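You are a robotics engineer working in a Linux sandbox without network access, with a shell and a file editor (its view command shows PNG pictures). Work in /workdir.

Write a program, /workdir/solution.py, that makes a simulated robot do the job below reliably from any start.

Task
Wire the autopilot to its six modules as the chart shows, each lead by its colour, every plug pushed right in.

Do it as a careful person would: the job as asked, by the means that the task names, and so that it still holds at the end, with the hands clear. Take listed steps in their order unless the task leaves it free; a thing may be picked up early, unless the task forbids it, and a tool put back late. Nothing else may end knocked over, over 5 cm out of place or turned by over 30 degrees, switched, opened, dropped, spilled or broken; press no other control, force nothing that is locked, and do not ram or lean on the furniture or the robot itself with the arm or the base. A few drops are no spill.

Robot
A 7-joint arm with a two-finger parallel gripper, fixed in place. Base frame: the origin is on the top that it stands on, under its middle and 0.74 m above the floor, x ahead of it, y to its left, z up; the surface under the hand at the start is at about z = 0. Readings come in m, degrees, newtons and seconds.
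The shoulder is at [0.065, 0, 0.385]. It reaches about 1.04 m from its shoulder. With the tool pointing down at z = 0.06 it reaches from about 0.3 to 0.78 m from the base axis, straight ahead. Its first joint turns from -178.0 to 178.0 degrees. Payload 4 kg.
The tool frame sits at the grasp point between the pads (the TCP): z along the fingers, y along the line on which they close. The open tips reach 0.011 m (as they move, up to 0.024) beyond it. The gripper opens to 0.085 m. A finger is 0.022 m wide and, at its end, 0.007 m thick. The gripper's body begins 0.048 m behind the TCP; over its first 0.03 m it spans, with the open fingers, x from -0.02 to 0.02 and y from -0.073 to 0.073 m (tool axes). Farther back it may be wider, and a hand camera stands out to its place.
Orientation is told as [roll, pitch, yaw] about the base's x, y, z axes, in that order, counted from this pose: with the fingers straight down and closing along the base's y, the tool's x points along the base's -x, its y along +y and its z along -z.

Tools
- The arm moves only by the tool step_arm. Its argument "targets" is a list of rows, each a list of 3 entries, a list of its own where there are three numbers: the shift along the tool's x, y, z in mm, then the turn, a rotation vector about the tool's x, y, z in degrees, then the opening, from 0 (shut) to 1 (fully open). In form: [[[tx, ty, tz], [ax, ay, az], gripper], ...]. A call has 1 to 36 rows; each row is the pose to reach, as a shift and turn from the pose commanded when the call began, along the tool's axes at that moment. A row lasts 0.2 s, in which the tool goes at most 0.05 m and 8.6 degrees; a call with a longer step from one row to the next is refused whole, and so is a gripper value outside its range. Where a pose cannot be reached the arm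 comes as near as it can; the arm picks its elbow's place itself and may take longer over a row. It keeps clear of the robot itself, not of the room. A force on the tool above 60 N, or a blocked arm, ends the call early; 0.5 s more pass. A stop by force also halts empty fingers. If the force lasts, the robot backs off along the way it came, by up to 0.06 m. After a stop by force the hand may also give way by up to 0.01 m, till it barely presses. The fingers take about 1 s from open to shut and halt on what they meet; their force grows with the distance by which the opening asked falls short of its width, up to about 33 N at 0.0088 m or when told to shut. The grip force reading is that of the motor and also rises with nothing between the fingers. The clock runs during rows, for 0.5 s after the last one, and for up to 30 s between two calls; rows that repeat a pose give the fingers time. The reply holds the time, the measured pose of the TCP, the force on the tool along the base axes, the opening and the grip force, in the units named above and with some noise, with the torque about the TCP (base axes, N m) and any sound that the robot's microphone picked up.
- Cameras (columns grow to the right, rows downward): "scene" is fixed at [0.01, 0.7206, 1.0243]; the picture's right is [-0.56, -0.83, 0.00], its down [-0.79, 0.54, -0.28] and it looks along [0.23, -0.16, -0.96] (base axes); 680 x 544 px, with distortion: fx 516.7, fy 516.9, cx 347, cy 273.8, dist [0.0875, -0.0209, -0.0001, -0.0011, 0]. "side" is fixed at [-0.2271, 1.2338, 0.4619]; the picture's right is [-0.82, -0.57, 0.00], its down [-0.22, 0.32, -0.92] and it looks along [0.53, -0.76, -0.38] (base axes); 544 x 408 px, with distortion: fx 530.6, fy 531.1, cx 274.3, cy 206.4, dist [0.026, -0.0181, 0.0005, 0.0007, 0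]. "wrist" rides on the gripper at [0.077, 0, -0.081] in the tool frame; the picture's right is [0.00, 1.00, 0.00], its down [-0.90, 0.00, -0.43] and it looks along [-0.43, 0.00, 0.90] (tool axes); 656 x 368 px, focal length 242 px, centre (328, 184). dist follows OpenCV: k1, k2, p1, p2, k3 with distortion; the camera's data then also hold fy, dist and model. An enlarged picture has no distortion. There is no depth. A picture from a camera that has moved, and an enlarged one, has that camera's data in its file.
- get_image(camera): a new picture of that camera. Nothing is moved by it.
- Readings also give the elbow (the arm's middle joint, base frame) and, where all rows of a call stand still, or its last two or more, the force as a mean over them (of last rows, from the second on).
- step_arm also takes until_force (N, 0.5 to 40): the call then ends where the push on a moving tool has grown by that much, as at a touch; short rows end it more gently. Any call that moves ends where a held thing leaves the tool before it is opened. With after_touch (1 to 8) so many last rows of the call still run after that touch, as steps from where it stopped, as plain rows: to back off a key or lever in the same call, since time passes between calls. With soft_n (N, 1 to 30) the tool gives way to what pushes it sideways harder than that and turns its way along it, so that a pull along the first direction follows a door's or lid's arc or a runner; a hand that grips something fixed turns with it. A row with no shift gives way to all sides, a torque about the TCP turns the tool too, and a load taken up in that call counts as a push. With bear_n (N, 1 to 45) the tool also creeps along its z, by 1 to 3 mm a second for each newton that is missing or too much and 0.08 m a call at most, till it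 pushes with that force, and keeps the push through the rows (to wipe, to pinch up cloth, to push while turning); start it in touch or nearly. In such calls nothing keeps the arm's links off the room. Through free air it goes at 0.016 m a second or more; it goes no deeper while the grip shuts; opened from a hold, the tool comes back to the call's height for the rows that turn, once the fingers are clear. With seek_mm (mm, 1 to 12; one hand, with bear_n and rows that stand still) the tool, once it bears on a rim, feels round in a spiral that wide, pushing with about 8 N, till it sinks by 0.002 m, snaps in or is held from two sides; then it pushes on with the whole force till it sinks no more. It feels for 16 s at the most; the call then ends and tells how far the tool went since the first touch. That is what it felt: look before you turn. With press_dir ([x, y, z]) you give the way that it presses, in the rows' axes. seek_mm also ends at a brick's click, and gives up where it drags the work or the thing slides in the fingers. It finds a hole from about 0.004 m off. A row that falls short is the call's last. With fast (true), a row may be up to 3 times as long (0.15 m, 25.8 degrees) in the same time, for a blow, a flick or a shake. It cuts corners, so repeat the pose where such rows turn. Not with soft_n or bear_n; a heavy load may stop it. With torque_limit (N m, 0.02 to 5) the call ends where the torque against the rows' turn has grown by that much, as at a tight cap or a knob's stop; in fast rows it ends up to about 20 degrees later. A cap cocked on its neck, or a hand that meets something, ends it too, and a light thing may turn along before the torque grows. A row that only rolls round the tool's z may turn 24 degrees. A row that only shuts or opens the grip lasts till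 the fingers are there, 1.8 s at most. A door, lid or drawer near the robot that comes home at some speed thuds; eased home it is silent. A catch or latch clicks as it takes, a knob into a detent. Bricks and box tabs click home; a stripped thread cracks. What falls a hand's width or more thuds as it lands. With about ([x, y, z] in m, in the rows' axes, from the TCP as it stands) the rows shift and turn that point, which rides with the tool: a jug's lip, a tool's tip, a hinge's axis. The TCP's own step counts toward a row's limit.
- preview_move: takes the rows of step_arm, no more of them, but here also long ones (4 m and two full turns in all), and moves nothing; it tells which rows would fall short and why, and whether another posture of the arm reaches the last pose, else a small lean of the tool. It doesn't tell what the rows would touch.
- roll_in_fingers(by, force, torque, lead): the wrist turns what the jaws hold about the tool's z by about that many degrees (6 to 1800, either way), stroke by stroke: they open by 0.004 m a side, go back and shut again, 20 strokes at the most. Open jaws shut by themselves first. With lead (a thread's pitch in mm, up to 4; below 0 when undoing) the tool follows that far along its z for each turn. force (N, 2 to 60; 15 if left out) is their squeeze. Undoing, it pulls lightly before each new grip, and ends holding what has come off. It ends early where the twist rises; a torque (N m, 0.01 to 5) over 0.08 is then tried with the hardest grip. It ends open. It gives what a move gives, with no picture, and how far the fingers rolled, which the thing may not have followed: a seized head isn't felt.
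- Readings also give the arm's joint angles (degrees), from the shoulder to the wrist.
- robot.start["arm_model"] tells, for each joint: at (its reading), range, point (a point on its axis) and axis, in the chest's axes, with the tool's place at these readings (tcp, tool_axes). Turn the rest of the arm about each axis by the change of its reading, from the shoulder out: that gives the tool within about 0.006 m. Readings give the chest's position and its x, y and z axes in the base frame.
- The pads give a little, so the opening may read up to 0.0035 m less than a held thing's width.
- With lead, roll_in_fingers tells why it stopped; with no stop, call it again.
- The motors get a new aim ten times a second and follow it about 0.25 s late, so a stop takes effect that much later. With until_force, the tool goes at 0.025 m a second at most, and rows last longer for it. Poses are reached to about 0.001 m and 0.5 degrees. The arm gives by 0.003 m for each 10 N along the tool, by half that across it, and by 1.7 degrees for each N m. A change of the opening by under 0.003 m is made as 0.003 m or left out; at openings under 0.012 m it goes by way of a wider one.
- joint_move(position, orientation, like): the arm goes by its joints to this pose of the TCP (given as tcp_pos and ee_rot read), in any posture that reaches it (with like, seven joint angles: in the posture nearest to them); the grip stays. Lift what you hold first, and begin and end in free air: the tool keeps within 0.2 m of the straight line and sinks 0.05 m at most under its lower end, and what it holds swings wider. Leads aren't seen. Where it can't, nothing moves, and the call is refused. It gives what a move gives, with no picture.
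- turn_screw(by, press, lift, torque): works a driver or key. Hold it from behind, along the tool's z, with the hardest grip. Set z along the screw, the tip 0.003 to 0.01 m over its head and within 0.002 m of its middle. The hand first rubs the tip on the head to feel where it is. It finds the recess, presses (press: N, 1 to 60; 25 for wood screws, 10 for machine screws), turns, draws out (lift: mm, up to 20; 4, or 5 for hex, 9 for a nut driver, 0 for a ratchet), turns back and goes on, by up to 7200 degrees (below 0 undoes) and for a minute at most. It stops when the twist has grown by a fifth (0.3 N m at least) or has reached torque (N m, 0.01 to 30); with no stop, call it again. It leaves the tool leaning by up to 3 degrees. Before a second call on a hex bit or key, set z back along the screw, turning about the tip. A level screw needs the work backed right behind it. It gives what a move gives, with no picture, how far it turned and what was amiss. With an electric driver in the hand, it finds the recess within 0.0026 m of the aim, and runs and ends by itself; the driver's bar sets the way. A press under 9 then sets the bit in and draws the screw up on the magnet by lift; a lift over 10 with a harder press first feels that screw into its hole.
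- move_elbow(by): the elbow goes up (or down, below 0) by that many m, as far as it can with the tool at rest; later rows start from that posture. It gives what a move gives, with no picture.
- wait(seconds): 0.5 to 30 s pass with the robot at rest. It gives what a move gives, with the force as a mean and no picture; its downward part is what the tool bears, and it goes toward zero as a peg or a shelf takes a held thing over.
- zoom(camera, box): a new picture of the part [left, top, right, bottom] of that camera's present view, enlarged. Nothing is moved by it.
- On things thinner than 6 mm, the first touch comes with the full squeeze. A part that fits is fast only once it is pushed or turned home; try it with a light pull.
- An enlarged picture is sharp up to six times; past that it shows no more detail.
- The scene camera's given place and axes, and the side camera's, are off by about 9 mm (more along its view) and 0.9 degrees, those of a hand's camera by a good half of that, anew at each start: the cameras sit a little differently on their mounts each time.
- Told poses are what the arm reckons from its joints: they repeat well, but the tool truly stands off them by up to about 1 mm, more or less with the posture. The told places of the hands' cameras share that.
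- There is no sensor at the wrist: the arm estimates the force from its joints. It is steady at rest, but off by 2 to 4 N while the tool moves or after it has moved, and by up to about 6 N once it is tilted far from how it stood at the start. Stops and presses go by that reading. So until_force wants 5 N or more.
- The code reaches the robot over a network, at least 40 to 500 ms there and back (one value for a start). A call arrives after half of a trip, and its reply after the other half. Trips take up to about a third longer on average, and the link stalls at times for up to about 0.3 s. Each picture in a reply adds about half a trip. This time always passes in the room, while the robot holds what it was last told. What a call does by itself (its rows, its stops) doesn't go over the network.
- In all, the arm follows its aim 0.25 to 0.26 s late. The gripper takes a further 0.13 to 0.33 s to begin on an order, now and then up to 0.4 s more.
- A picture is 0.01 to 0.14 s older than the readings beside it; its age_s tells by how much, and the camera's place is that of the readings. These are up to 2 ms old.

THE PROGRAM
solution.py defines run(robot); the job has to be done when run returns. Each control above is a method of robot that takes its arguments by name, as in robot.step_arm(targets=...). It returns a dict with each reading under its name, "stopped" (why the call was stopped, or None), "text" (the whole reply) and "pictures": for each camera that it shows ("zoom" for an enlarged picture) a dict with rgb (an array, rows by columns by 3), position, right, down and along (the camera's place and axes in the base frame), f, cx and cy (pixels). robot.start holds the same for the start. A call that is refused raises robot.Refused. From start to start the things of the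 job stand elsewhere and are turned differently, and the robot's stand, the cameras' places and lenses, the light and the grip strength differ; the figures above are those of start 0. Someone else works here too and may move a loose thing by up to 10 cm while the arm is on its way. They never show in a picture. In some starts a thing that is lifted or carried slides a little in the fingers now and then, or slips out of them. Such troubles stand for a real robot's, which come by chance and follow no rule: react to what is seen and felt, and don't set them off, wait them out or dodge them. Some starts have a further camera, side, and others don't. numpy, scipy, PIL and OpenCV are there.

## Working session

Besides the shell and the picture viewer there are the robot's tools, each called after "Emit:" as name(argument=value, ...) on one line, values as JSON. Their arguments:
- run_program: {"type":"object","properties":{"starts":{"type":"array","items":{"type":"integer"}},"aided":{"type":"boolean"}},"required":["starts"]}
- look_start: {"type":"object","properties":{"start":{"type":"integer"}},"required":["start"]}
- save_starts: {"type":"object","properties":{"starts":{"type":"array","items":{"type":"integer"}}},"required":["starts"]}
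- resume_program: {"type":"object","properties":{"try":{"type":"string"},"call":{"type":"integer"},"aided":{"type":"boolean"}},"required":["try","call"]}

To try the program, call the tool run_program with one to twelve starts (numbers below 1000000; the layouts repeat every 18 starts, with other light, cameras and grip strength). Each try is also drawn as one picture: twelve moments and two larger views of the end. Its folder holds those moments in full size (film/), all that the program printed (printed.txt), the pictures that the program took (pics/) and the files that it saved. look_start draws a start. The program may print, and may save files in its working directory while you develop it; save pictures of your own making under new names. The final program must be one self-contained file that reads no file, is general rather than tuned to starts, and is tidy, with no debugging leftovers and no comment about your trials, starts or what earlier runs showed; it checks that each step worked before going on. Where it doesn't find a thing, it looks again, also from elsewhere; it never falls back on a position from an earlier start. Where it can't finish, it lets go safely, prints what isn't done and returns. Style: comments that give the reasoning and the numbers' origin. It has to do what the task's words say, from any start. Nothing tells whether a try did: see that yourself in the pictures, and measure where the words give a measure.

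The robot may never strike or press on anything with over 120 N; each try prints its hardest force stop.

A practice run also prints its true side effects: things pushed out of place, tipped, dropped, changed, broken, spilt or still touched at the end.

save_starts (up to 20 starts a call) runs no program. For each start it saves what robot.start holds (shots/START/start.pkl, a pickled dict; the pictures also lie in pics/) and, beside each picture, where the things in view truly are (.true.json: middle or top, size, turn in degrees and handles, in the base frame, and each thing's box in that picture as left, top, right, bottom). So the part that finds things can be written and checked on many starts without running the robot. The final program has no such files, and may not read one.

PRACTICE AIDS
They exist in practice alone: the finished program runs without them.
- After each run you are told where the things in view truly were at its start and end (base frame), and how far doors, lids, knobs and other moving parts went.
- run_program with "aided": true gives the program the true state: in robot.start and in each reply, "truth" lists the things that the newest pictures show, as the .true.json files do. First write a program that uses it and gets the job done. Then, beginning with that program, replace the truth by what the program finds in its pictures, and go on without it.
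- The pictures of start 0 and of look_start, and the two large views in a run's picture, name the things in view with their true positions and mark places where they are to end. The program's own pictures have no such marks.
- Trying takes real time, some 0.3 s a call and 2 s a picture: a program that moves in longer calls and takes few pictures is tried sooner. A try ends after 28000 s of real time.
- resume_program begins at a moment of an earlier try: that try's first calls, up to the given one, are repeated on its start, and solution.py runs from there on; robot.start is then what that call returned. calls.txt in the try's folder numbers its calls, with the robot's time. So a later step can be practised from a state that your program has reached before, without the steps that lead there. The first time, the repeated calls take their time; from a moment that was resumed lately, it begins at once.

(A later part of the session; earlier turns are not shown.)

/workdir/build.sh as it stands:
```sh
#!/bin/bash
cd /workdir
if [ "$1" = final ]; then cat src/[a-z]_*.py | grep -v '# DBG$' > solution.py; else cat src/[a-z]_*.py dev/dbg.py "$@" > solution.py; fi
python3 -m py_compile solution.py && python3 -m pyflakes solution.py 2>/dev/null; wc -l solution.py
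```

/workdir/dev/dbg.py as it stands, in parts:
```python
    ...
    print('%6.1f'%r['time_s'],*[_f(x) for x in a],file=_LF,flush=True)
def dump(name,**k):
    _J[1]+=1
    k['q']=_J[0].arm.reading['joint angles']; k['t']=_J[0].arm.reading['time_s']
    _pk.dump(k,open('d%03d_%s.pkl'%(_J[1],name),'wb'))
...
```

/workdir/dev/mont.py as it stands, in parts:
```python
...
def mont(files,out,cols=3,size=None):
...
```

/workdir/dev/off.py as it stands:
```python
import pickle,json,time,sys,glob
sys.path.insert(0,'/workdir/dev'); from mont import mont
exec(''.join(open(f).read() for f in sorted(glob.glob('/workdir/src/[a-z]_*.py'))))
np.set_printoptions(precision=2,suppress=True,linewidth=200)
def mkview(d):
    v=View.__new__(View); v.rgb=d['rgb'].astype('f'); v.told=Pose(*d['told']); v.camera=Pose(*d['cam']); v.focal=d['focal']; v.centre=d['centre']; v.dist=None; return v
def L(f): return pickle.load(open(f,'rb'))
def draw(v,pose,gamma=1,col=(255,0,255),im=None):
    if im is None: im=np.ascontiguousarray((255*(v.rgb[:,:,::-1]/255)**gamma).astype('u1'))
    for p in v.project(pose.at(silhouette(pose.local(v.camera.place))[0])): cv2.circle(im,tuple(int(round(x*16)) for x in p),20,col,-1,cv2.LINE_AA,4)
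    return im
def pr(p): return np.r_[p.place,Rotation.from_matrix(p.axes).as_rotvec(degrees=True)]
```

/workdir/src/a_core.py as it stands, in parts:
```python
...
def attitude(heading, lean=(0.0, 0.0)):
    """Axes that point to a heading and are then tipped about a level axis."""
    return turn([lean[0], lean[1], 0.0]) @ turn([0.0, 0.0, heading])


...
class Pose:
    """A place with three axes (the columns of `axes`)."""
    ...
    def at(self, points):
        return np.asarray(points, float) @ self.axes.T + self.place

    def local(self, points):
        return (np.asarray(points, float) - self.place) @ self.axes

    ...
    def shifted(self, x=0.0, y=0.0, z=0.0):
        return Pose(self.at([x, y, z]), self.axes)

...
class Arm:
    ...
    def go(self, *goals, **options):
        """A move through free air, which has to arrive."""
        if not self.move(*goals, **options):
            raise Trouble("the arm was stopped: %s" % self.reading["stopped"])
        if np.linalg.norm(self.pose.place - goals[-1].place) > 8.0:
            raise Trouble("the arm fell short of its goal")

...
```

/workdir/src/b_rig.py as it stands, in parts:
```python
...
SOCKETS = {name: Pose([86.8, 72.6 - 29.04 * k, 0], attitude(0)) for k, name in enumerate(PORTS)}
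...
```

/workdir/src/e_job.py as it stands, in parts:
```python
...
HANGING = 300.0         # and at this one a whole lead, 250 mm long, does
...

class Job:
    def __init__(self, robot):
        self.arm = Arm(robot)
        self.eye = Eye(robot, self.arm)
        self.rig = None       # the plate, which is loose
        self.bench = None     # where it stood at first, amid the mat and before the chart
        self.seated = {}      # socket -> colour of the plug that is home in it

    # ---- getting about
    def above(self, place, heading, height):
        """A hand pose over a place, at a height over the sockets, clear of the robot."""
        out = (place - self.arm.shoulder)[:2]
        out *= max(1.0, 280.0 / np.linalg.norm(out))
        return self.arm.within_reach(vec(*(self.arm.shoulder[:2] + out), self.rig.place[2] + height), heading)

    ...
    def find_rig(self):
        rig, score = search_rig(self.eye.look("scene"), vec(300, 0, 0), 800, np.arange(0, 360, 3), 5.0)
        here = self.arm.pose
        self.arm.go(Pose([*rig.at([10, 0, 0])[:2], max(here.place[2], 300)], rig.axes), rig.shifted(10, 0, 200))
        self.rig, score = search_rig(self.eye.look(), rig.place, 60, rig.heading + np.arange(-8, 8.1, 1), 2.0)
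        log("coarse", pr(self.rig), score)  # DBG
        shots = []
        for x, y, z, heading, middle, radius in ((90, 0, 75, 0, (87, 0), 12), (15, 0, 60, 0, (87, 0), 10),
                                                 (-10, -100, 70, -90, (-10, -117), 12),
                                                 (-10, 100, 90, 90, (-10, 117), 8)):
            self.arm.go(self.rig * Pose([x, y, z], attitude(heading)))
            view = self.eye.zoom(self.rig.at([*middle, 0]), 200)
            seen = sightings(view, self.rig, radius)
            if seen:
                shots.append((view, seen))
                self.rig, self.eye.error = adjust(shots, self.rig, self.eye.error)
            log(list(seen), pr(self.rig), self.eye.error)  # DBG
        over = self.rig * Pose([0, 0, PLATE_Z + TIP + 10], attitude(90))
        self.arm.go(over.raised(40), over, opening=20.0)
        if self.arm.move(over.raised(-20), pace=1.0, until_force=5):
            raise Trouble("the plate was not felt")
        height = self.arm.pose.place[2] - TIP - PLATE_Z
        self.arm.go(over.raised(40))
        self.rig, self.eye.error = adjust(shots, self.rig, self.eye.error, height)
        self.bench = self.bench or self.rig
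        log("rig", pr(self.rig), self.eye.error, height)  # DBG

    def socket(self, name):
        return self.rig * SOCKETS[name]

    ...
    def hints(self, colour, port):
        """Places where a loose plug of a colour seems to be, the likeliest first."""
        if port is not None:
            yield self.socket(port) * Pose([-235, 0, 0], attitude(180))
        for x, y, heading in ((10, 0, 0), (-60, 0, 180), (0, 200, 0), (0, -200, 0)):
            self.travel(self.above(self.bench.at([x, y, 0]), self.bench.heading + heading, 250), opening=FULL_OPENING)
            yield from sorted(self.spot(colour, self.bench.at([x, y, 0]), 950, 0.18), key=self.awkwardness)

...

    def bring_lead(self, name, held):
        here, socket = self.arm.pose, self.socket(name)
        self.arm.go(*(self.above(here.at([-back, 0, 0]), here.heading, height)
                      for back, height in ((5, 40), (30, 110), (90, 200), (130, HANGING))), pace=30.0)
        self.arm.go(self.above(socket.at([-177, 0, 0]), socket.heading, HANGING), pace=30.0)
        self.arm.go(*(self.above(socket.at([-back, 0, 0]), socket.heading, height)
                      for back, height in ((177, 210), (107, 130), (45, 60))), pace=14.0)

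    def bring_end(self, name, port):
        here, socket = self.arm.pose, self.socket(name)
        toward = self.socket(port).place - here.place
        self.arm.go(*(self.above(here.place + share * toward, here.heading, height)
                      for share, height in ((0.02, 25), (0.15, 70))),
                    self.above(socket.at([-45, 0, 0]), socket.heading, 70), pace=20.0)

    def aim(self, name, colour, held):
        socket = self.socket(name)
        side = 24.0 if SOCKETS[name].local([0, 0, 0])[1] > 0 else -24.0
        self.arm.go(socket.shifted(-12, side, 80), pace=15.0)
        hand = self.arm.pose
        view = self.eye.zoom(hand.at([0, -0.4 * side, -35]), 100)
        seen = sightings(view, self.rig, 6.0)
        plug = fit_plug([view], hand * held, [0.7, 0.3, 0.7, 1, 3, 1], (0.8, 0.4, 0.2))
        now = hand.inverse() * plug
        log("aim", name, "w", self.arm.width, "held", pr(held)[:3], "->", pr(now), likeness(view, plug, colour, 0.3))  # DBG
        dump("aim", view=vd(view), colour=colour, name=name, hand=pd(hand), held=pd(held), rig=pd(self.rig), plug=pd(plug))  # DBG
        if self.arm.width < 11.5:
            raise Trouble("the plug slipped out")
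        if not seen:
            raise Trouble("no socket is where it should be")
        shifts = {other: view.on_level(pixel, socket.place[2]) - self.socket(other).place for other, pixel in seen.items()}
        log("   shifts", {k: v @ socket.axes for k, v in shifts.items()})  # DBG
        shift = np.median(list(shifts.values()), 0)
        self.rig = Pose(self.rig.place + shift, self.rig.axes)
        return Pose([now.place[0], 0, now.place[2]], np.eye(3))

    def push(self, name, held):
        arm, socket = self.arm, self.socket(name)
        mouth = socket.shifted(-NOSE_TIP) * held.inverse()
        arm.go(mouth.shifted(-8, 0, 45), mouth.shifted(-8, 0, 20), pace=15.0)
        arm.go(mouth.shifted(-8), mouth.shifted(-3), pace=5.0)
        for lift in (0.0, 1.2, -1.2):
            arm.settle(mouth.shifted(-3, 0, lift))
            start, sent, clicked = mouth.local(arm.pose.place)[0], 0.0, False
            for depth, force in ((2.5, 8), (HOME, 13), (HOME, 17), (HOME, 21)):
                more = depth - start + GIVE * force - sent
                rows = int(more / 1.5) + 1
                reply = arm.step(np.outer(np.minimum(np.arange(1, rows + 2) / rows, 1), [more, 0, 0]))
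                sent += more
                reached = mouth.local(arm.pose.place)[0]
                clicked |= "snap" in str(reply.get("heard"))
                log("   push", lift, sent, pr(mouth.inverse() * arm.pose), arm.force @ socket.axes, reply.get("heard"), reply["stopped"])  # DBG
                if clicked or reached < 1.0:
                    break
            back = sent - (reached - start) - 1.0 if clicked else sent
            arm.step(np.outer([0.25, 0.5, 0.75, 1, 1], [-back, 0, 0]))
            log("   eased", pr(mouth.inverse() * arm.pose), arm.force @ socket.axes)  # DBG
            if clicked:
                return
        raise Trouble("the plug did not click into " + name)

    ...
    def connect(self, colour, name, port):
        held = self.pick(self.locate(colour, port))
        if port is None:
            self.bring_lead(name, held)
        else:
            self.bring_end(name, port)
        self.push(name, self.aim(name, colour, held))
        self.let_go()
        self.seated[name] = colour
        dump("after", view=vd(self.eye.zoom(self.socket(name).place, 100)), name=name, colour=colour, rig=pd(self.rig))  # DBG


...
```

```bash
cd /workdir && python3 - <<'E'
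s=open('src/e_job.py').read()
i=s.index("    def bring_lead"); j=s.index("    def bring_end")
s=s[:i]+'''    def aiming_pose(self, name):
        """Over a socket and to its inner side, where neither fingers nor cable hide it."""
        return self.socket(name).shifted(-12, 24 * inward(name), 80)

    def bring_lead(self, name):
        here, end = self.arm.pose, self.aiming_pose(name)
        self.arm.go(*(self.above(here.at([-back, 0, 0]), here.heading, height)
                      for back, height in ((5, 40), (30, 110), (90, 200), (130, HANGING))), pace=30.0)
        line = Pose(end.place, attitude(end.heading - 19 * inward(name)))
        path = [self.above(line.at([-back, 0, 0]), line.heading, height)
                for back, height in ((170, HANGING), (170, 225), (120, 185), (60, 135), (18, 95))]
        self.arm.go(path[0], pace=30.0)
        self.arm.go(*path[1:], end, pace=14.0)

'''+s[j:]
s=s.replace('''                    self.above(socket.at([-45, 0, 0]), socket.heading, 70), pace=20.0)''','''                    self.aiming_pose(name), pace=20.0)''')
s=s.replace('''        here, socket = self.arm.pose, self.socket(name)
        toward''','''        here = self.arm.pose
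        toward''')
s=s.replace('''        side = 24.0 if SOCKETS[name].local([0, 0, 0])[1] > 0 else -24.0
        self.arm.go(socket.shifted(-12, side, 80), pace=15.0)
''','')
s=s.replace("hand.at([0, -0.4 * side, -35])","hand.at([0, -10 * inward(name), -35])")
s=s.replace("self.bring_lead(name, held)","self.bring_lead(name)")
s=s.replace("yield self.socket(port) * Pose([-235, 0, 0], attitude(180))","yield self.socket(port) * Pose([-212, 92 * inward(port), 0], attitude(180 - 33 * inward(port)))")
s=s.replace('''class Job:''','''def inward(name):
    """1 if the middle of the plate is to a socket's left, else -1."""
    return np.sign(SOCKETS[name].local([0, 0, 0])[1])


class Job:''')
s=s.replace('''        arm.go(mouth.shifted(-8, 0, 45), mouth.shifted(-8, 0, 20), pace=15.0)
        arm.go(mouth.shifted(-8), mouth.shifted(-3), pace=5.0)
''','''        arm.go(mouth.shifted(-6, 0, 45), mouth.shifted(-6, 0, 20), pace=15.0)
        arm.go(mouth.shifted(-4, 0, 8), mouth.shifted(-3), pace=4.0)
''')
open('src/e_job.py','w').write(s)
E
./build.sh
```

```text
843 solution.py
```

Emit:
run_program(starts=[4,0,8])

```text
start 4: the program crashed; ended at 68 s after 38 calls; force stops 0; side effects: rig blue lead b is still touched; picture: runs/012_start4/film.png
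truly, at the start (base frame, m): red signal lead middle [0.3, 0.72, 0.011]; red plug middle [0.419, 0.72, 0.014], turned 90.0 degrees; red plug middle [0.18, 0.72, 0.014], turned 90.0 degrees; yellow signal lead middle [0.3, 0.185, 0.011]; yellow plug middle [0.419, 0.185, 0.014], turned 90.0 degrees; yellow plug middle [0.18, 0.185, 0.014], turned 90.0 degrees; blue signal lead middle [0.3, 0.615, 0.011]; blue plug middle [0.419, 0.615, 0.014], turned 90.0 degrees; blue plug middle [0.18, 0.615, 0.014], turned 90.0 degrees; green signal lead middle [0.3, 0.08, 0.011]; green plug middle [0.419, 0.08, 0.014], turned 90.0 degrees; green plug middle [0.18, 0.08, 0.014], turned 90.0 degrees; white signal lead middle [0.3, 0.133, 0.011]; white plug middle [0.419, 0.133, 0.014], turned 90.0 degrees; white plug middle [0.18, 0.133, 0.014], turned 90.0 degrees; purple signal lead middle [0.3, 0.667, 0.011]
truly, at the end (base frame, m): red signal lead middle [0.3, 0.72, 0.011]; red plug middle [0.419, 0.72, 0.014], turned 90.0 degrees; red plug middle [0.18, 0.72, 0.014], turned 90.0 degrees; yellow signal lead middle [0.3, 0.185, 0.011]; yellow plug middle [0.419, 0.185, 0.014], turned 90.0 degrees; yellow plug middle [0.18, 0.185, 0.014], turned 90.0 degrees; blue signal lead middle [0.276, 0.374, 0.048]; blue plug middle [0.169, 0.338, 0.015], turned -69.0 degrees; blue plug middle [0.382, 0.39, 0.092], turned -90.0 degrees; green signal lead middle [0.3, 0.08, 0.011]; green plug middle [0.419, 0.08, 0.014], turned 90.0 degrees; green plug middle [0.18, 0.08, 0.014], turned 90.0 degrees; white signal lead middle [0.3, 0.133, 0.011]; white plug middle [0.419, 0.133, 0.014], turned 90.0 degrees; white plug middle [0.18, 0.133, 0.014], turned 90.0 degrees; purple signal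 lead middle [0.3, 0.667, 0.011]
Traceback (most recent call last):
  File "solution.py", line 806, in run
    job.connect(colour, port, None)
    ~~~~~~~~~~~^^^^^^^^^^^^^^^^^^^^
  File "solution.py", line 794, in connect
    self.push(name, self.aim(name, colour, held))
                    ~~~~~~~~^^^^^^^^^^^^^^^^^^^^
  File "solution.py", line 747, in aim
    dump("aim", view=vd(view), colour=colour, name=name, hand=pd(hand), held=pd(held), rig=pd(self.rig), plug=pd(plug))  # DBG
    ~~~~^^^^^^^^^^^^^^^^^^^^^^^^^^^^^^^^^^^^^^^^^^^^^^^^^^^^^^^^^^^^^^^^^^^^^^^^^^^^^^^^^^^^^^^^^^^^^^^^^^^^^^^^^^^^^^^
TypeError: dump() got multiple values for argument 'name'

start 0: the program crashed; ended at 67 s after 37 calls; force stops 0; side effects: rig blue lead b is still touched; picture: runs/012_start0/film.png
truly, at the start (base frame, m): red signal lead middle [0.272, 0.828, 0.011]; red plug middle [0.391, 0.833, 0.014], turned 92.0 degrees; red plug middle [0.152, 0.825, 0.014], turned 92.0 degrees; yellow signal lead middle [0.291, 0.294, 0.011]; yellow plug middle [0.41, 0.298, 0.014], turned 92.0 degrees; yellow plug middle [0.171, 0.29, 0.014], turned 92.0 degrees; blue signal lead middle [0.275, 0.723, 0.011]; blue plug middle [0.395, 0.728, 0.014], turned 92.0 degrees; blue plug middle [0.156, 0.72, 0.014], turned 92.0 degrees; green signal lead middle [0.294, 0.189, 0.011]; green plug middle [0.414, 0.193, 0.014], turned 92.0 degrees; green plug middle [0.175, 0.185, 0.014], turned 92.0 degrees; white signal lead middle [0.292, 0.242, 0.011]; white plug middle [0.412, 0.246, 0.014], turned 92.0 degrees; white plug middle [0.173, 0.238, 0.014], turned 92.0 degrees; purple signal lead middle [0.274, 0.776, 0.011]
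truly, at the end (base frame, m): red signal lead middle [0.272, 0.828, 0.011]; red plug middle [0.391, 0.833, 0.014], turned 92.0 degrees; red plug middle [0.152, 0.825, 0.014], turned 92.0 degrees; yellow signal lead middle [0.291, 0.294, 0.011]; yellow plug middle [0.41, 0.298, 0.014], turned 92.0 degrees; yellow plug middle [0.171, 0.29, 0.014], turned 92.0 degrees; blue signal lead middle [0.262, 0.487, 0.045]; blue plug middle [0.159, 0.445, 0.015], turned -64.0 degrees; blue plug middle [0.366, 0.503, 0.091], turned -88.0 degrees; green signal lead middle [0.294, 0.189, 0.011]; green plug middle [0.414, 0.193, 0.014], turned 92.0 degrees; green plug middle [0.175, 0.185, 0.014], turned 92.0 degrees; white signal lead middle [0.292, 0.242, 0.011]; white plug middle [0.412, 0.246, 0.014], turned 92.0 degrees; white plug middle [0.173, 0.238, 0.014], turned 92.0 degrees; purple signal lead middle [0.274, 0.776, 0.011]
Traceback (most recent call last):
  File "solution.py", line 806, in run
    job.connect(colour, port, None)
    ~~~~~~~~~~~^^^^^^^^^^^^^^^^^^^^
  File "solution.py", line 794, in connect
    self.push(name, self.aim(name, colour, held))
                    ~~~~~~~~^^^^^^^^^^^^^^^^^^^^
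  File "solution.py", line 747, in aim
    dump("aim", view=vd(view), colour=colour, name=name, hand=pd(hand), held=pd(held), rig=pd(self.rig), plug=pd(plug))  # DBG
    ~~~~^^^^^^^^^^^^^^^^^^^^^^^^^^^^^^^^^^^^^^^^^^^^^^^^^^^^^^^^^^^^^^^^^^^^^^^^^^^^^^^^^^^^^^^^^^^^^^^^^^^^^^^^^^^^^^^
TypeError: dump() got multiple values for argument 'name'

start 8: the program crashed; ended at 66 s after 37 calls; force stops 0; side effects: rig blue lead a is still touched; picture: runs/012_start8/film.png
truly, at the start (base frame, m): red signal lead middle [0.305, 0.041, 0.011]; red plug middle [0.389, 0.126, 0.014], turned 135.0 degrees; red plug middle [0.22, -0.043, 0.014], turned 135.0 degrees; yellow signal lead middle [0.683, -0.337, 0.011]; yellow plug middle [0.767, -0.253, 0.014], turned 135.0 degrees; yellow plug middle [0.598, -0.422, 0.014], turned 135.0 degrees; blue signal lead middle [0.379, -0.033, 0.011]; blue plug middle [0.464, 0.052, 0.014], turned 135.0 degrees; blue plug middle [0.294, -0.117, 0.014], turned 135.0 degrees; green signal lead middle [0.757, -0.412, 0.011]; green plug middle [0.842, -0.327, 0.014], turned 135.0 degrees; green plug middle [0.672, -0.496, 0.014], turned 135.0 degrees; white signal lead middle [0.72, -0.374, 0.011]; white plug middle [0.804, -0.29, 0.014], turned 135.0 degrees; white plug middle [0.635, -0.458, 0.014], turned 135.0 degrees; purple signal lead middle [0.342, 0.004, 0.011]
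truly, at the end (base frame, m): red signal lead middle [0.305, 0.041, 0.011]; red plug middle [0.389, 0.126, 0.014], turned 135.0 degrees; red plug middle [0.22, -0.043, 0.014], turned 135.0 degrees; yellow signal lead middle [0.683, -0.337, 0.011]; yellow plug middle [0.767, -0.253, 0.014], turned 135.0 degrees; yellow plug middle [0.598, -0.422, 0.014], turned 135.0 degrees; blue signal lead middle [0.54, -0.226, 0.048]; blue plug middle [0.593, -0.133, 0.092], turned 135.0 degrees; blue plug middle [0.508, -0.333, 0.015], turned 166.0 degrees; green signal lead middle [0.757, -0.412, 0.011]; green plug middle [0.842, -0.327, 0.014], turned 135.0 degrees; green plug middle [0.672, -0.496, 0.014], turned 135.0 degrees; white signal lead middle [0.72, -0.374, 0.011]; white plug middle [0.804, -0.29, 0.014], turned 135.0 degrees; white plug middle [0.635, -0.458, 0.014], turned 135.0 degrees; purple signal lead middle [0.342, 0.004, 0.011]
Traceback (most recent call last):
  File "solution.py", line 806, in run
    job.connect(colour, port, None)
    ~~~~~~~~~~~^^^^^^^^^^^^^^^^^^^^
  File "solution.py", line 794, in connect
    self.push(name, self.aim(name, colour, held))
                    ~~~~~~~~^^^^^^^^^^^^^^^^^^^^
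  File "solution.py", line 747, in aim
    dump("aim", view=vd(view), colour=colour, name=name, hand=pd(hand), held=pd(held), rig=pd(self.rig), plug=pd(plug))  # DBG
    ~~~~^^^^^^^^^^^^^^^^^^^^^^^^^^^^^^^^^^^^^^^^^^^^^^^^^^^^^^^^^^^^^^^^^^^^^^^^^^^^^^^^^^^^^^^^^^^^^^^^^^^^^^^^^^^^^^^
TypeError: dump() got multiple values for argument 'name'
```

```bash
cd /workdir && sed -i 's/def dump(name,\*\*k)/def dump(name,\/,**k)/' dev/dbg.py && ./build.sh && tail -3 runs/012_start4/log.txt runs/012_start0/log.txt runs/012_start8/log.txt
```

```text
843 solution.pytail: option used in invalid context -- 3
```

Emit:
run_program(starts=[4,0,8])

```text
start 4: the program ran to its end; ended at 667 s after 426 calls; force stops 0; side effects: none; picture: runs/013_start4/film.png
truly, at the start (base frame, m): red signal lead middle [0.3, 0.72, 0.011]; red plug middle [0.419, 0.72, 0.014], turned 90.0 degrees; red plug middle [0.18, 0.72, 0.014], turned 90.0 degrees; yellow signal lead middle [0.3, 0.185, 0.011]; yellow plug middle [0.419, 0.185, 0.014], turned 90.0 degrees; yellow plug middle [0.18, 0.185, 0.014], turned 90.0 degrees; blue signal lead middle [0.3, 0.615, 0.011]; blue plug middle [0.419, 0.615, 0.014], turned 90.0 degrees; blue plug middle [0.18, 0.615, 0.014], turned 90.0 degrees; green signal lead middle [0.3, 0.08, 0.011]; green plug middle [0.419, 0.08, 0.014], turned 90.0 degrees; green plug middle [0.18, 0.08, 0.014], turned 90.0 degrees; white signal lead middle [0.3, 0.133, 0.011]; white plug middle [0.419, 0.133, 0.014], turned 90.0 degrees; white plug middle [0.18, 0.133, 0.014], turned 90.0 degrees; purple signal lead middle [0.3, 0.667, 0.011]
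truly, at the end (base frame, m): red signal lead middle [0.3, 0.482, 0.025]; red plug middle [0.292, 0.499, 0.033], turned -178.0 degrees; red plug middle [0.381, 0.472, 0.031], turned -90.0 degrees; yellow signal lead middle [0.321, 0.386, 0.024]; yellow plug middle [0.381, 0.443, 0.031], turned 90.0 degrees; yellow plug middle [0.346, 0.288, 0.031], turned -179.0 degrees; blue signal lead middle [0.278, 0.381, 0.023]; blue plug middle [0.236, 0.288, 0.031], turned 0.0 degrees; blue plug middle [0.381, 0.414, 0.031], turned -90.0 degrees; green signal lead middle [0.281, 0.415, 0.025]; green plug middle [0.381, 0.385, 0.031], turned 91.0 degrees; green plug middle [0.236, 0.511, 0.031], turned 0.0 degrees; white signal lead middle [0.327, 0.407, 0.026]; white plug middle [0.381, 0.356, 0.031], turned 90.0 degrees; white plug middle [0.346, 0.511, 0.031], turned 0.0 degrees; purple signal lead middle [0.302, 0.332, 0.027]
TROUBLE red the plug did not click into MODEM
seated {'CAM': 'blue', 'CAMERA': 'blue', 'I2C': 'green', 'RANGE': 'green', 'RC IN': 'yellow', 'RECEIVER': 'yellow', 'GPS port': 'white', 'GPS': 'white', 'TELEM': 'red', 'MOTOR': 'purple', 'ESC': 'purple'}

start 0: the program ran to its end; ended at 451 s after 285 calls; force stops 0; side effects: none; picture: runs/013_start0/film.png
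truly, at the start (base frame, m): red signal lead middle [0.272, 0.828, 0.011]; red plug middle [0.391, 0.833, 0.014], turned 92.0 degrees; red plug middle [0.152, 0.825, 0.014], turned 92.0 degrees; yellow signal lead middle [0.291, 0.294, 0.011]; yellow plug middle [0.41, 0.298, 0.014], turned 92.0 degrees; yellow plug middle [0.171, 0.29, 0.014], turned 92.0 degrees; blue signal lead middle [0.275, 0.723, 0.011]; blue plug middle [0.395, 0.728, 0.014], turned 92.0 degrees; blue plug middle [0.156, 0.72, 0.014], turned 92.0 degrees; green signal lead middle [0.294, 0.189, 0.011]; green plug middle [0.414, 0.193, 0.014], turned 92.0 degrees; green plug middle [0.175, 0.185, 0.014], turned 92.0 degrees; white signal lead middle [0.292, 0.242, 0.011]; white plug middle [0.412, 0.246, 0.014], turned 92.0 degrees; white plug middle [0.173, 0.238, 0.014], turned 92.0 degrees; purple signal lead middle [0.274, 0.776, 0.011]
truly, at the end (base frame, m): red signal lead middle [0.272, 0.831, 0.011]; red plug middle [0.391, 0.833, 0.014], turned 92.0 degrees; red plug middle [0.152, 0.831, 0.014], turned 93.0 degrees; yellow signal lead middle [0.305, 0.497, 0.024]; yellow plug middle [0.363, 0.555, 0.031], turned 92.0 degrees; yellow plug middle [0.333, 0.399, 0.031], turned -178.0 degrees; blue signal lead middle [0.262, 0.49, 0.023]; blue plug middle [0.223, 0.395, 0.031], turned 2.0 degrees; blue plug middle [0.364, 0.526, 0.031], turned -88.0 degrees; green signal lead middle [0.264, 0.523, 0.025]; green plug middle [0.365, 0.497, 0.031], turned 92.0 degrees; green plug middle [0.215, 0.618, 0.031], turned 2.0 degrees; white signal lead middle [0.292, 0.242, 0.011]; white plug middle [0.412, 0.246, 0.014], turned 92.0 degrees; white plug middle [0.173, 0.238, 0.014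], turned 92.0 degrees; purple signal lead middle [0.283, 0.451, 0.028]
TROUBLE white the arm fell short of its goal
TROUBLE red the fingers did not close on the plug's sides
seated {'CAM': 'blue', 'CAMERA': 'blue', 'I2C': 'green', 'RANGE': 'green', 'RC IN': 'yellow', 'RECEIVER': 'yellow', 'MOTOR': 'purple', 'ESC': 'purple'}

start 8: the program ran to its end; ended at 567 s after 381 calls; force stops 0; side effects: none; picture: runs/013_start8/film.png
truly, at the start (base frame, m): red signal lead middle [0.305, 0.041, 0.011]; red plug middle [0.389, 0.126, 0.014], turned 135.0 degrees; red plug middle [0.22, -0.043, 0.014], turned 135.0 degrees; yellow signal lead middle [0.683, -0.337, 0.011]; yellow plug middle [0.767, -0.253, 0.014], turned 135.0 degrees; yellow plug middle [0.598, -0.422, 0.014], turned 135.0 degrees; blue signal lead middle [0.379, -0.033, 0.011]; blue plug middle [0.464, 0.052, 0.014], turned 135.0 degrees; blue plug middle [0.294, -0.117, 0.014], turned 135.0 degrees; green signal lead middle [0.757, -0.412, 0.011]; green plug middle [0.842, -0.327, 0.014], turned 135.0 degrees; green plug middle [0.672, -0.496, 0.014], turned 135.0 degrees; white signal lead middle [0.72, -0.374, 0.011]; white plug middle [0.804, -0.29, 0.014], turned 135.0 degrees; white plug middle [0.635, -0.458, 0.014], turned 135.0 degrees; purple signal lead middle [0.342, 0.004, 0.011]
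truly, at the end (base frame, m): red signal lead middle [0.469, -0.123, 0.025]; red plug middle [0.537, -0.076, 0.031], turned 135.0 degrees; red plug middle [0.446, -0.113, 0.031], turned 45.0 degrees; yellow signal lead middle [0.555, -0.179, 0.024]; yellow plug middle [0.642, -0.231, 0.031], turned 46.0 degrees; yellow plug middle [0.558, -0.097, 0.031], turned -45.0 degrees; blue signal lead middle [0.529, -0.214, 0.023]; blue plug middle [0.578, -0.117, 0.031], turned 135.0 degrees; blue plug middle [0.564, -0.309, 0.031], turned -135.0 degrees; green signal lead middle [0.507, -0.187, 0.025]; green plug middle [0.407, -0.151, 0.031], turned -135.0 degrees; green plug middle [0.599, -0.138, 0.031], turned -45.0 degrees; white signal lead middle [0.545, -0.161, 0.025]; white plug middle [0.484, -0.074, 0.031], turned -135.0 degrees; white plug middle [0.619, -0.158, 0.031], turned -45.0 degrees; purple signal lead middle [0.579, -0.232, 0.027]
seated {'CAM': 'blue', 'CAMERA': 'blue', 'I2C': 'green', 'RANGE': 'green', 'RC IN': 'yellow', 'RECEIVER': 'yellow', 'GPS port': 'white', 'GPS': 'white', 'TELEM': 'red', 'MODEM': 'red', 'MOTOR': 'purple', 'ESC': 'purple'}
```

```bash
cd /workdir; grep -v spot runs/013_start4/log.txt | cut -c1-170 | sed -n '7,30p'; echo ...; grep -v spot runs/013_start4/log.txt | cut -c1-190 | grep -A22 'aim MODEM' 
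```

```text
  42.2 plug blue [-118.   215.   -16.9    0.    -1.3  180. ] [0.68, 0.24]
  53.6 grip 13.90 lean 0.02 [-0.9 -0.3  0.3  0.1 -0.1  0.1] [ 0.6 -1.1  0.1]
  69.0 aim CAM w 13.90 held [  4.4   0.  -20.6] -> [  5.1  -0.4 -20.4   0.    0.6   0.2] 0.22
  69.0    shifts {RC IN:[0.5 0.3 0. ], CAM:[ 0.5  0.3 -0. ], GPS port:[0.5 0.1 0. ]}
  78.3    push 0.00 10.68 [ 1.6  0.4  0.3 -0.1  0.2  0.6] [-6.4 -2.2  1.9] None None
  80.3    push 0.00 18.43 [ 7.   0.8  0.5 -0.   0.6  0.3] [-11.5  -2.1   3.2] snap None
  82.0    eased [6.8 0.7 0.5 0.2 0.  0.2] [-2.6 -0.3  0.1]
  93.2 plug blue [-135.3  -64.7  -15.7    8.7    3.5 -143.2] [0.68, 0.31]
 104.7 grip 13.90 lean 7.08 [-0.6  0.  -0.1 -0.1  0.5  0.1] [ 1.3 -0.6 -0.4]
 107.8 aim CAMERA w 13.90 held [  4.3   0.  -20.2] -> [  5.1  -0.5 -20.4  -0.4   1.5   0.1] 0.24
 107.8    shifts {ESC:[ 0.5 -0.6  0. ], CAMERA:[ 0.4 -0.7  0. ]}
 114.3    push 0.00 10.74 [2.6 0.5 0.  0.2 0.9 0.1] [-8.1  0.  -3.5] None None
 116.4    push 0.00 18.49 [8.1 0.7 0.1 0.2 1.1 0.2] [-10.7  -0.7  -5.1] snap None
 118.0    eased [ 7.8  0.8 -0.2  0.1  0.3  0.1] [-1.1  1.7 -0.4]
 134.5 plug green [ 119.2 -319.6  -17.6   -0.3    0.    -0.1] [0.72, 0.24]
 142.8 grip 13.90 lean 0.02 [ 0.1 -0.3 -0.3 -0.1 -0.   0. ] [ 2.   0.5 -1.4]
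 155.2 aim I2C w 13.90 held [  3.3   0.  -20. ] -> [  3.8  -0.4 -20.1   0.4  -1.3   0.1] 0.27
 155.2    shifts {RC IN:[1.1 0.5 0. ], I2C:[1.  0.2 0. ], GPS port:[1.  0.1 0. ]}
 164.3    push 0.00 11.02 [ 2.3  0.8 -0.6 -0.1  0.6 -0.1] [-8.3  0.1 -0.2] None None
 166.4    push 0.00 18.77 [ 7.8  1.  -0.5  0.   1.  -0.1] [-11.6  -0.8  -0.3] snap None
 168.0    eased [ 7.6  1.  -0.6  0.1  0.4 -0.2] [-1.9  0.7 -3.4]
 183.2 plug green [-124.7   87.6  -16.4    1.1    2.3  140.9] [0.27, 0.28]
 205.1 plug green [-124.2   87.4  -16.6    1.4    0.6  141. ] [0.27, 0.29]
 216.8 plug green [-124.7   87.   -15.7   -9.4    2.7  137.7] [0.60, 0.25]
...
 508.9 aim MODEM w 13.90 held [  3.5   0.  -20.4] -> [  4.6  -0.8 -19.9   0.1   2.5   0.5] 0.27
 508.9    shifts {MODEM:[ 0.8 -0.1  0. ]}
 517.8    push 0.00 10.77 [ 0.1 -0.1  0.8  0.5  0.9  0.1] [-15.    2.9   5.5] None None
 519.5    eased [-2.3  0.2  0.8  0.2  0.   0.2] [ 0.2 -1.9 -2.6]
 524.5    push 1.20 10.68 [-0.4 -1.   0.6  0.1  1.  -0.3] [-14.2   0.8   2.5] None None
 526.2    eased [-2.5 -0.4  1.6 -0.1 -0.1 -0. ] [ 1.3  0.5 -2.8]
 531.1    push -1.20 10.57 [ 0.   0.1 -0.4  0.2  0.8 -0.1] [-14.8   0.8   6.2] None None
 532.8    eased [-3.  -0.1 -0.5 -0.  -0.1 -0. ] [ 0.4 -0.4 -0.5]
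 555.6 plug purple [-119.3  265.8  -18.7   -0.7    0.2  179.8] [0.72, 0.21]
 564.2 grip 13.90 lean 0.47 [ 0.   0.5  0.3  0.1 -0.4 -0.1] [0.7 0.7 2.9]
 577.9 aim MOTOR w 13.90 held [  3.3   0.  -20.7] -> [  4.4  -0.4 -20.1  -0.   -2.1   0.6] 0.18
 577.9    shifts {MOTOR:[ 0.5 -0.7  0. ]}
 587.0    push 0.00 10.88 [ 0.9 -0.6 -0.6 -0.3  1.   0.2] [-8.7 -0.7  0.8] None None
 588.7    eased [-2.7 -0.7  0.6 -0.1  0.3 -0. ] [ 2.1 -1.  -2.2]
 593.6    push 1.20 10.87 [ 1.7  0.4 -0.2 -0.   0.6  0.3] [-8.3  1.5 -1.7] None None
 595.6    push 1.20 18.62 [ 7.9  0.7 -0.2  0.1  0.8  0.4] [-11.3   2.5   0.5] snap None
 597.3    eased [ 7.7  0.7 -0.3  0.2  0.2  0.1] [-1.8  3.2 -3. ]
 610.7 plug purple [-124.7   34.9  -17.4   -7.5    1.7  140.2] [0.12, 0.67]
 620.1 grip 13.90 lean 5.85 [ 0.  -0.3 -0.1 -0.3  0.3 -0.4] [-0.  -1.2  1.3]
 625.1 aim ESC w 13.90 held [  3.5   0.  -20.1] -> [  3.   -0.1 -21.4   0.    0.5   0.1] 0.46
 625.1    shifts {ESC:[-0.1 -0.6  0. ]}
 633.9    push 0.00 10.68 [ 2.5 -0.5  0.7  0.1  0.4  0.4] [-8.4 -2.1 -2.3] None None
 635.9    push 0.00 18.43 [ 2.9 -0.5  1.1  0.4  1.3  0.6] [-19.3  -2.   -4.5] None None
```

```bash
cd /workdir && grep -E 'grip|aim' runs/013_start0/log.txt | cut -c1-150; grep -E 'white|red' runs/013_start0/log.txt | cut -c1-200; awk '{ if ($0 !~ /\] *$/) print }' runs/013_start0/moves.txt | sed 's/joints allow.*//' | grep -E 'short|reach|stopp|block|posture' | cut -c1-400
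```

```text
  53.8 grip 14.00 lean 0.50 [-0.  -0.  -0.   0.3  0.   0.2] [-1.7  0.5  1.5]
  69.4 aim CAM w 14.00 held [  3.5   0.  -19.6] -> [  3.8   0.3 -20.2   0.5   2.   -1.2] 0.36
 106.1 grip 14.00 lean 7.51 [ 0.7  0.2 -0.9  0.  -0.1 -0.1] [-0.1  1.7  2.2]
 109.1 aim CAMERA w 14.00 held [  2.8   0.  -19.5] -> [  3.4  -0.1 -19.9   0.3  -0.3  -1.2] 0.24
 144.8 grip 14.00 lean 0.04 [ 0.  -0.1 -0.2 -0.   0.1  0.3] [-0.6  0.5  3.2]
 157.2 aim I2C w 14.00 held [  3.5   0.  -20.1] -> [  3.5   0.3 -20.7   0.1   0.9  -0. ] 0.37
 193.1 grip 14.00 lean 7.30 [ 0.3  0.   0.  -0.1  0.1 -0.1] [0.8 0.7 0.4]
 196.1 aim RANGE w 14.00 held [  3.3   0.  -20.3] -> [  4.7  -0.2 -20.1   0.4  -1.   -0.1] 0.22
 234.8 grip 14.00 lean 1.19 [ 0.1  0.1 -0.3  0.1 -0.1  0.2] [0.  0.2 3.2]
 245.9 aim RC IN w 14.00 held [  3.3   0.  -20. ] -> [  3.8   0.1 -20.6   0.1   0.9   0.2] 0.12
 283.5 grip 14.00 lean 6.43 [ 0.5  0.1  0.2  0.2  0.4 -0. ] [-0.8  1.3 -0.3]
 286.7 aim RECEIVER w 14.00 held [  3.2   0.  -20.5] -> [  3.7   0.3 -20.8   0.4   1.    0.4] 0.12
 340.5 grip 0.00 lean 19.00 [ 1.6  0.2  0.5 -0.2  0.1  0.3] [-0.6 -1.   1.9]
 373.4 grip 14.80 lean 9.50 [-1.   0.7 -0.3 -0.2 -0.3 -0.1] [-1.   0.6 -0.2]
 387.6 aim MOTOR w 14.40 held [  4.5   0.  -22.2] -> [  4.1   0.1 -23.    0.4   0.4   0.1] 0.20
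 427.7 grip 14.00 lean 7.41 [ 0.8 -0.   0.9 -0.2 -0.4 -0.2] [-0.9  1.   1.6]
 432.7 aim ESC w 14.00 held [  2.5   0.  -21.2] -> [  3.   -0.4 -21.5   0.1  -2.5   0.3] 0.41
 305.4 spot white [[0.37, [-119. -268.  -17.    4.   -0.  177.]], [0.31, [ 247. -255.  -17.    1.    2.  -32.]], [0.26, [ 484.  258.  -16.    4.   -2. -159.]], [0.23, [ 114. -268.  -17.    3.    4.   
 317.0 spot red [[0.44, [-118.  319.  -17.   -1.    9.  178.]], [0.40, [114. 318. -17.  -1.  -0.  -2.]]]
 325.2 spot red [[0.67, [-117.  320.  -17.    1.   -1.  180.]]]
 329.2 plug red [-116.1  319.6  -17.     1.3    1.9 -180. ] [0.71, 0.42]
  22.3  4.1s 21 rows miss [0.  0.4 7.3] at [282.9 509.4  41.2] h 92.0 t 0.1 F [1.4 0.3 3. ] w 20.0 q [  94   71   54   84  -63   59 -112]  stopped in row 17: the force on the tool changed by as much as was asked; the commanded pose now lies on the row's line, as far along as the tool got 
```

```bash
cd /workdir && cat > dev/va.py <<'E'
exec(open('/workdir/dev/off.py').read())
ims=[]
for f in sys.argv[1:]:
    d=L(f)
    vs=d['views'] if 'views' in d else [d['view']]
    for x in vs:
        v=mkview(x)
        im=np.ascontiguousarray((255*(v.rgb[:,:,::-1]/255)**0.7).astype('u1'))
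        if 'plug' in d: draw(v,Pose(*d['plug']),im=im)
        cv2.putText(im,f.split('runs/')[-1][:-4]+' '+str(d.get('name','')),(4,16),0,.5,(255,0,255),1)
        ims.append(im)
mont(ims,'/workdir/tmp/m.png',3)
E
ls runs/013_start4/*aim.pkl | tr '\n' ' '; python3 dev/va.py $(ls runs/013_start4/*aim.pkl | sed -n '1p;7p;10p;11p;12p') runs/013_start4/*end.pkl
```

```text
runs/013_start4/d004_aim.pkl runs/013_start4/d008_aim.pkl runs/013_start4/d013_aim.pkl runs/013_start4/d023_aim.pkl runs/013_start4/d028_aim.pkl runs/013_start4/d032_aim.pkl runs/013_start4/d037_aim.pkl runs/013_start4/d041_aim.pkl runs/013_start4/d046_aim.pkl runs/013_start4/d050_aim.pkl runs/013_start4/d054_aim.pkl runs/013_start4/d058_aim.pkl 
```

View /workdir/tmp/m.png

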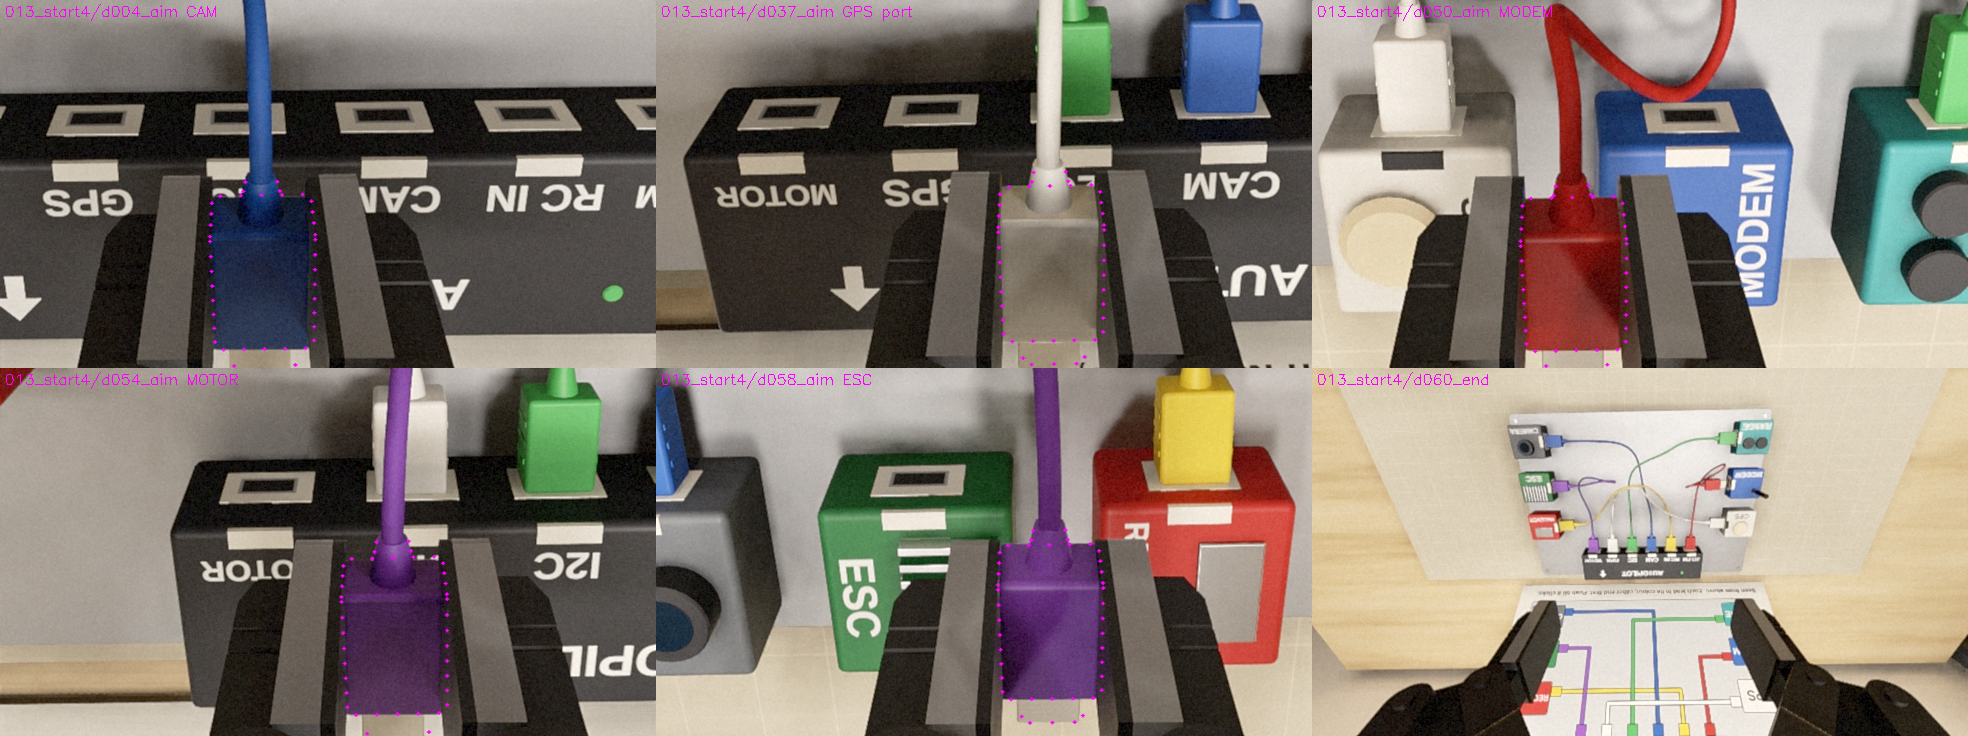

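```bash
cd /workdir && f(){ awk -v a=$2 -v b=$3 '$1>=a && $1<=b' runs/$1/moves.txt | sed 's/joints allow.*\]//' | cut -c1-${4:-150}; }; f 013_start4 43 54; echo; f 013_start4 69 79; echo;  f 013_start0 300 312 400; grep -A12 'aim ESC' runs/013_start4/log.txt | cut -c1-120
```

```text
  44.8  2.6s  2 rows miss [-0.6 -0.4  0.9] at [186.8 615.7  65. ] h 179.6 t 0.1 F [ 0.5  0.2 -1.7] w 29.6 q [ 88  66  23  64 -26  55 -64]   
  45.9  1.1s  2 rows miss [-0.   0.9 -1. ] at [187.4 617.   43.1] h 179.5 t 0.1 F [ 1.1 -0.6  0.3] w 29.6 q [ 88  68  23  63 -26  54 -63]   
  46.7  0.8s  1 rows miss [0.2 0.1 0.8] at [187.6 616.2  44.9] h 179.6 t 0.1 F [ 0.9 -0.6  0. ] w 29.6 q [ 88  68  23  63 -26  54 -63]   
  47.5  0.8s  1 rows miss [-0.9 -0.4 -0.4] at [186.5 615.7  43.7] h 179.6 t 0.1 F [-0.3 -1.1  0.5] w 29.6 q [ 88  68  23  64 -26  54 -63]   
  48.4  0.9s  1 rows miss [ 0.3 -0.4 -0.5] at [187.7 615.7  43.6] h 179.0 t 0.4 F [ 0.4 -2.5  0.1] w 29.6 q [ 88  68  22  64 -27  53 -63]   
  49.7  1.3s  3 rows miss [0.5 0.5 0.8] at [187.9 616.6  34.9] h 179.6 t 0.4 F [ 0.5 -0.3 -0.8] w 29.6 q [ 88  68  23  63 -26  52 -63]   
  50.5  0.8s  1 rows miss [-0.2 -0.3 -0.7] at [187.2 615.8  33.4] h 179.6 t 0.1 F [ 0.4 -0.8  1.3] w 29.6 q [ 88  69  22  63 -26  53 -63]   
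  51.4  0.9s  1 rows miss [-0.3 -0.1  0.3] at [187.1 616.   34.4] h 179.6 t 0.1 F [-0.4 -0.2  0.2] w 29.6 q [ 88  69  22  63 -26  53 -63]   
  52.2  0.8s  1 rows miss [0.9 0.3 0.3] at [188.3 616.4  34.4] h 179.6 t 0.1 F [ 0.4 -0.6  0.4] w 29.6 q [ 88  69  22  63 -26  53 -63]   
  53.6  1.4s  1 rows miss [-0.2  0.   0. ] at [188.1 616.4  34.4] h 179.6 t 0.1 F [ 0.6 -1.1  0.1] w 13.9 q [ 88  69  22  63 -26  53 -63]   

  69.0  5.9s 25 rows miss [-0.5 -0.7 -0.3] at [374.3 389.3 110.4] h -0.1 t 0.2 F [ 1.3 -0.7 -0.7] w 13.9 q [ 47  48  -6  95   7  38 123]   
  71.3  2.3s  5 rows miss [0.3 0.4 0.5] at [359.7 414.8  71.6] h -0.6 t 0.4 F [ 0.1  0.1 -1.8] w 13.9 q [ 52  53  -4  93   6  34 120]   
  73.3  2.0s  7 rows miss [ 0.1 -0.5 -0.8] at [362.5 413.9  50.3] h -0.6 t 0.2 F [ 0.9 -1.8 -1.5] w 13.9 q [ 51  55  -4  92   6  33 121]   
  74.1  0.8s  1 rows miss [-0.4  0.7  0.2] at [362.  415.1  51.3] h -0.6 t 0.1 F [ 1.6  0.  -2. ] w 13.9 q [ 51  55  -4  92   6  33 120]   
  75.0  0.9s  1 rows miss [ 0.1 -0.4 -0.4] at [362.5 414.   50.7] h -0.6 t 0.1 F [ 1.9 -0.2 -2.1] w 13.9 q [ 51  55  -4  92   6  33 121]   
  75.8  0.8s  1 rows miss [ 0.  -0.3 -0.3] at [362.4 414.1  50.8] h -0.1 t 0.4 F [ 0.6 -0.3 -1.3] w 13.9 q [ 51  55  -4  93   7  32 121]   
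  78.3  2.5s  9 rows miss [-6.1  0.7  0.5] at [367.  414.8  51.4] h 0.1 t 0.2 F [-6.4 -2.1  1.9] w 13.9 q [ 50  56  -5  92   7  33 121]   

 300.3  1.2s  1 rows miss [ 0.2 -1.6  0. ] at [332.9 404.8  51.5] h -87.8 t 0.2 F [-1.   3.2  1. ] w 20.9 q [ 61  53   8  98 -12  30  46]   
 301.9  1.6s  5 rows miss [-0.2 -0.2 -0.6] at [332.6 404.8 100.9] h -87.8 t 0.2 F [0.8 0.6 0. ] w 20.9 q [ 61  48   8  98 -10  35  45]   
 305.4  3.5s 13 rows miss [-0.1  0.1  0.1] at [292.8 509.5 280.8] h 2.3 t 0.1 F [ 0.9 -0.3  1.1] w 85.3 q [ 58  41 -14  72  10  69 110]   
 310.8  5.4s 11 rows miss [-4.6  5.5 11.4] at [570.6 249.4 152.1] h -28.9 t 2.0 F [-15.7   3.3  20.1] w 84.4 q [ 22  49  -7  80   5  49 122]   
 625.1 aim ESC w 13.90 held [  3.5   0.  -20.1] -> [  3.   -0.1 -21.4   0.    0.5   0.1] 0.46
 625.1    shifts {ESC:[-0.1 -0.6  0. ]}
 633.9    push 0.00 10.68 [ 2.5 -0.5  0.7  0.1  0.4  0.4] [-8.4 -2.1 -2.3] None None
 635.9    push 0.00 18.43 [ 2.9 -0.5  1.1  0.4  1.3  0.6] [-19.3  -2.   -4.5] None None
 637.1    push 0.00 21.03 [ 3.1 -0.5  1.4  0.4  1.7  0.7] [-24.6  -2.8  -5.2] None None
 638.3    push 0.00 23.63 [ 3.3 -0.5  1.6  0.4  2.   0.8] [-28.6  -3.4  -7. ] None None
 640.0    eased [-2.8 -0.6 -0.5  0.1 -0.3  0.1] [ 0.3 -1.1 -1.2]
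 644.7    push 1.20 10.48 [ 3.  -0.   1.9 -0.2  0.5 -0.1] [-7.5  0.3 -2.1] None None
 646.7    push 1.20 18.23 [ 3.4 -0.1  2.4 -0.   1.5  0.3] [-19.4  -0.7  -5. ] None None
 647.9    push 1.20 20.83 [ 3.5 -0.1  2.8  0.1  1.8  0.4] [-23.5  -2.   -6. ] None None
 649.2    push 1.20 23.43 [ 3.7 -0.1  3.1  0.1  2.1  0.4] [-27.4  -2.   -6.7] None None
 650.8    eased [-2.7 -0.7  1.7 -0.3 -0.1 -0.2] [ 0.8  0.  -0.2]
 655.8    push -1.20 10.68 [ 4.   0.1 -1.4 -0.2  0.5  0.4] [-5.2 -0.  -5.6] None None
```

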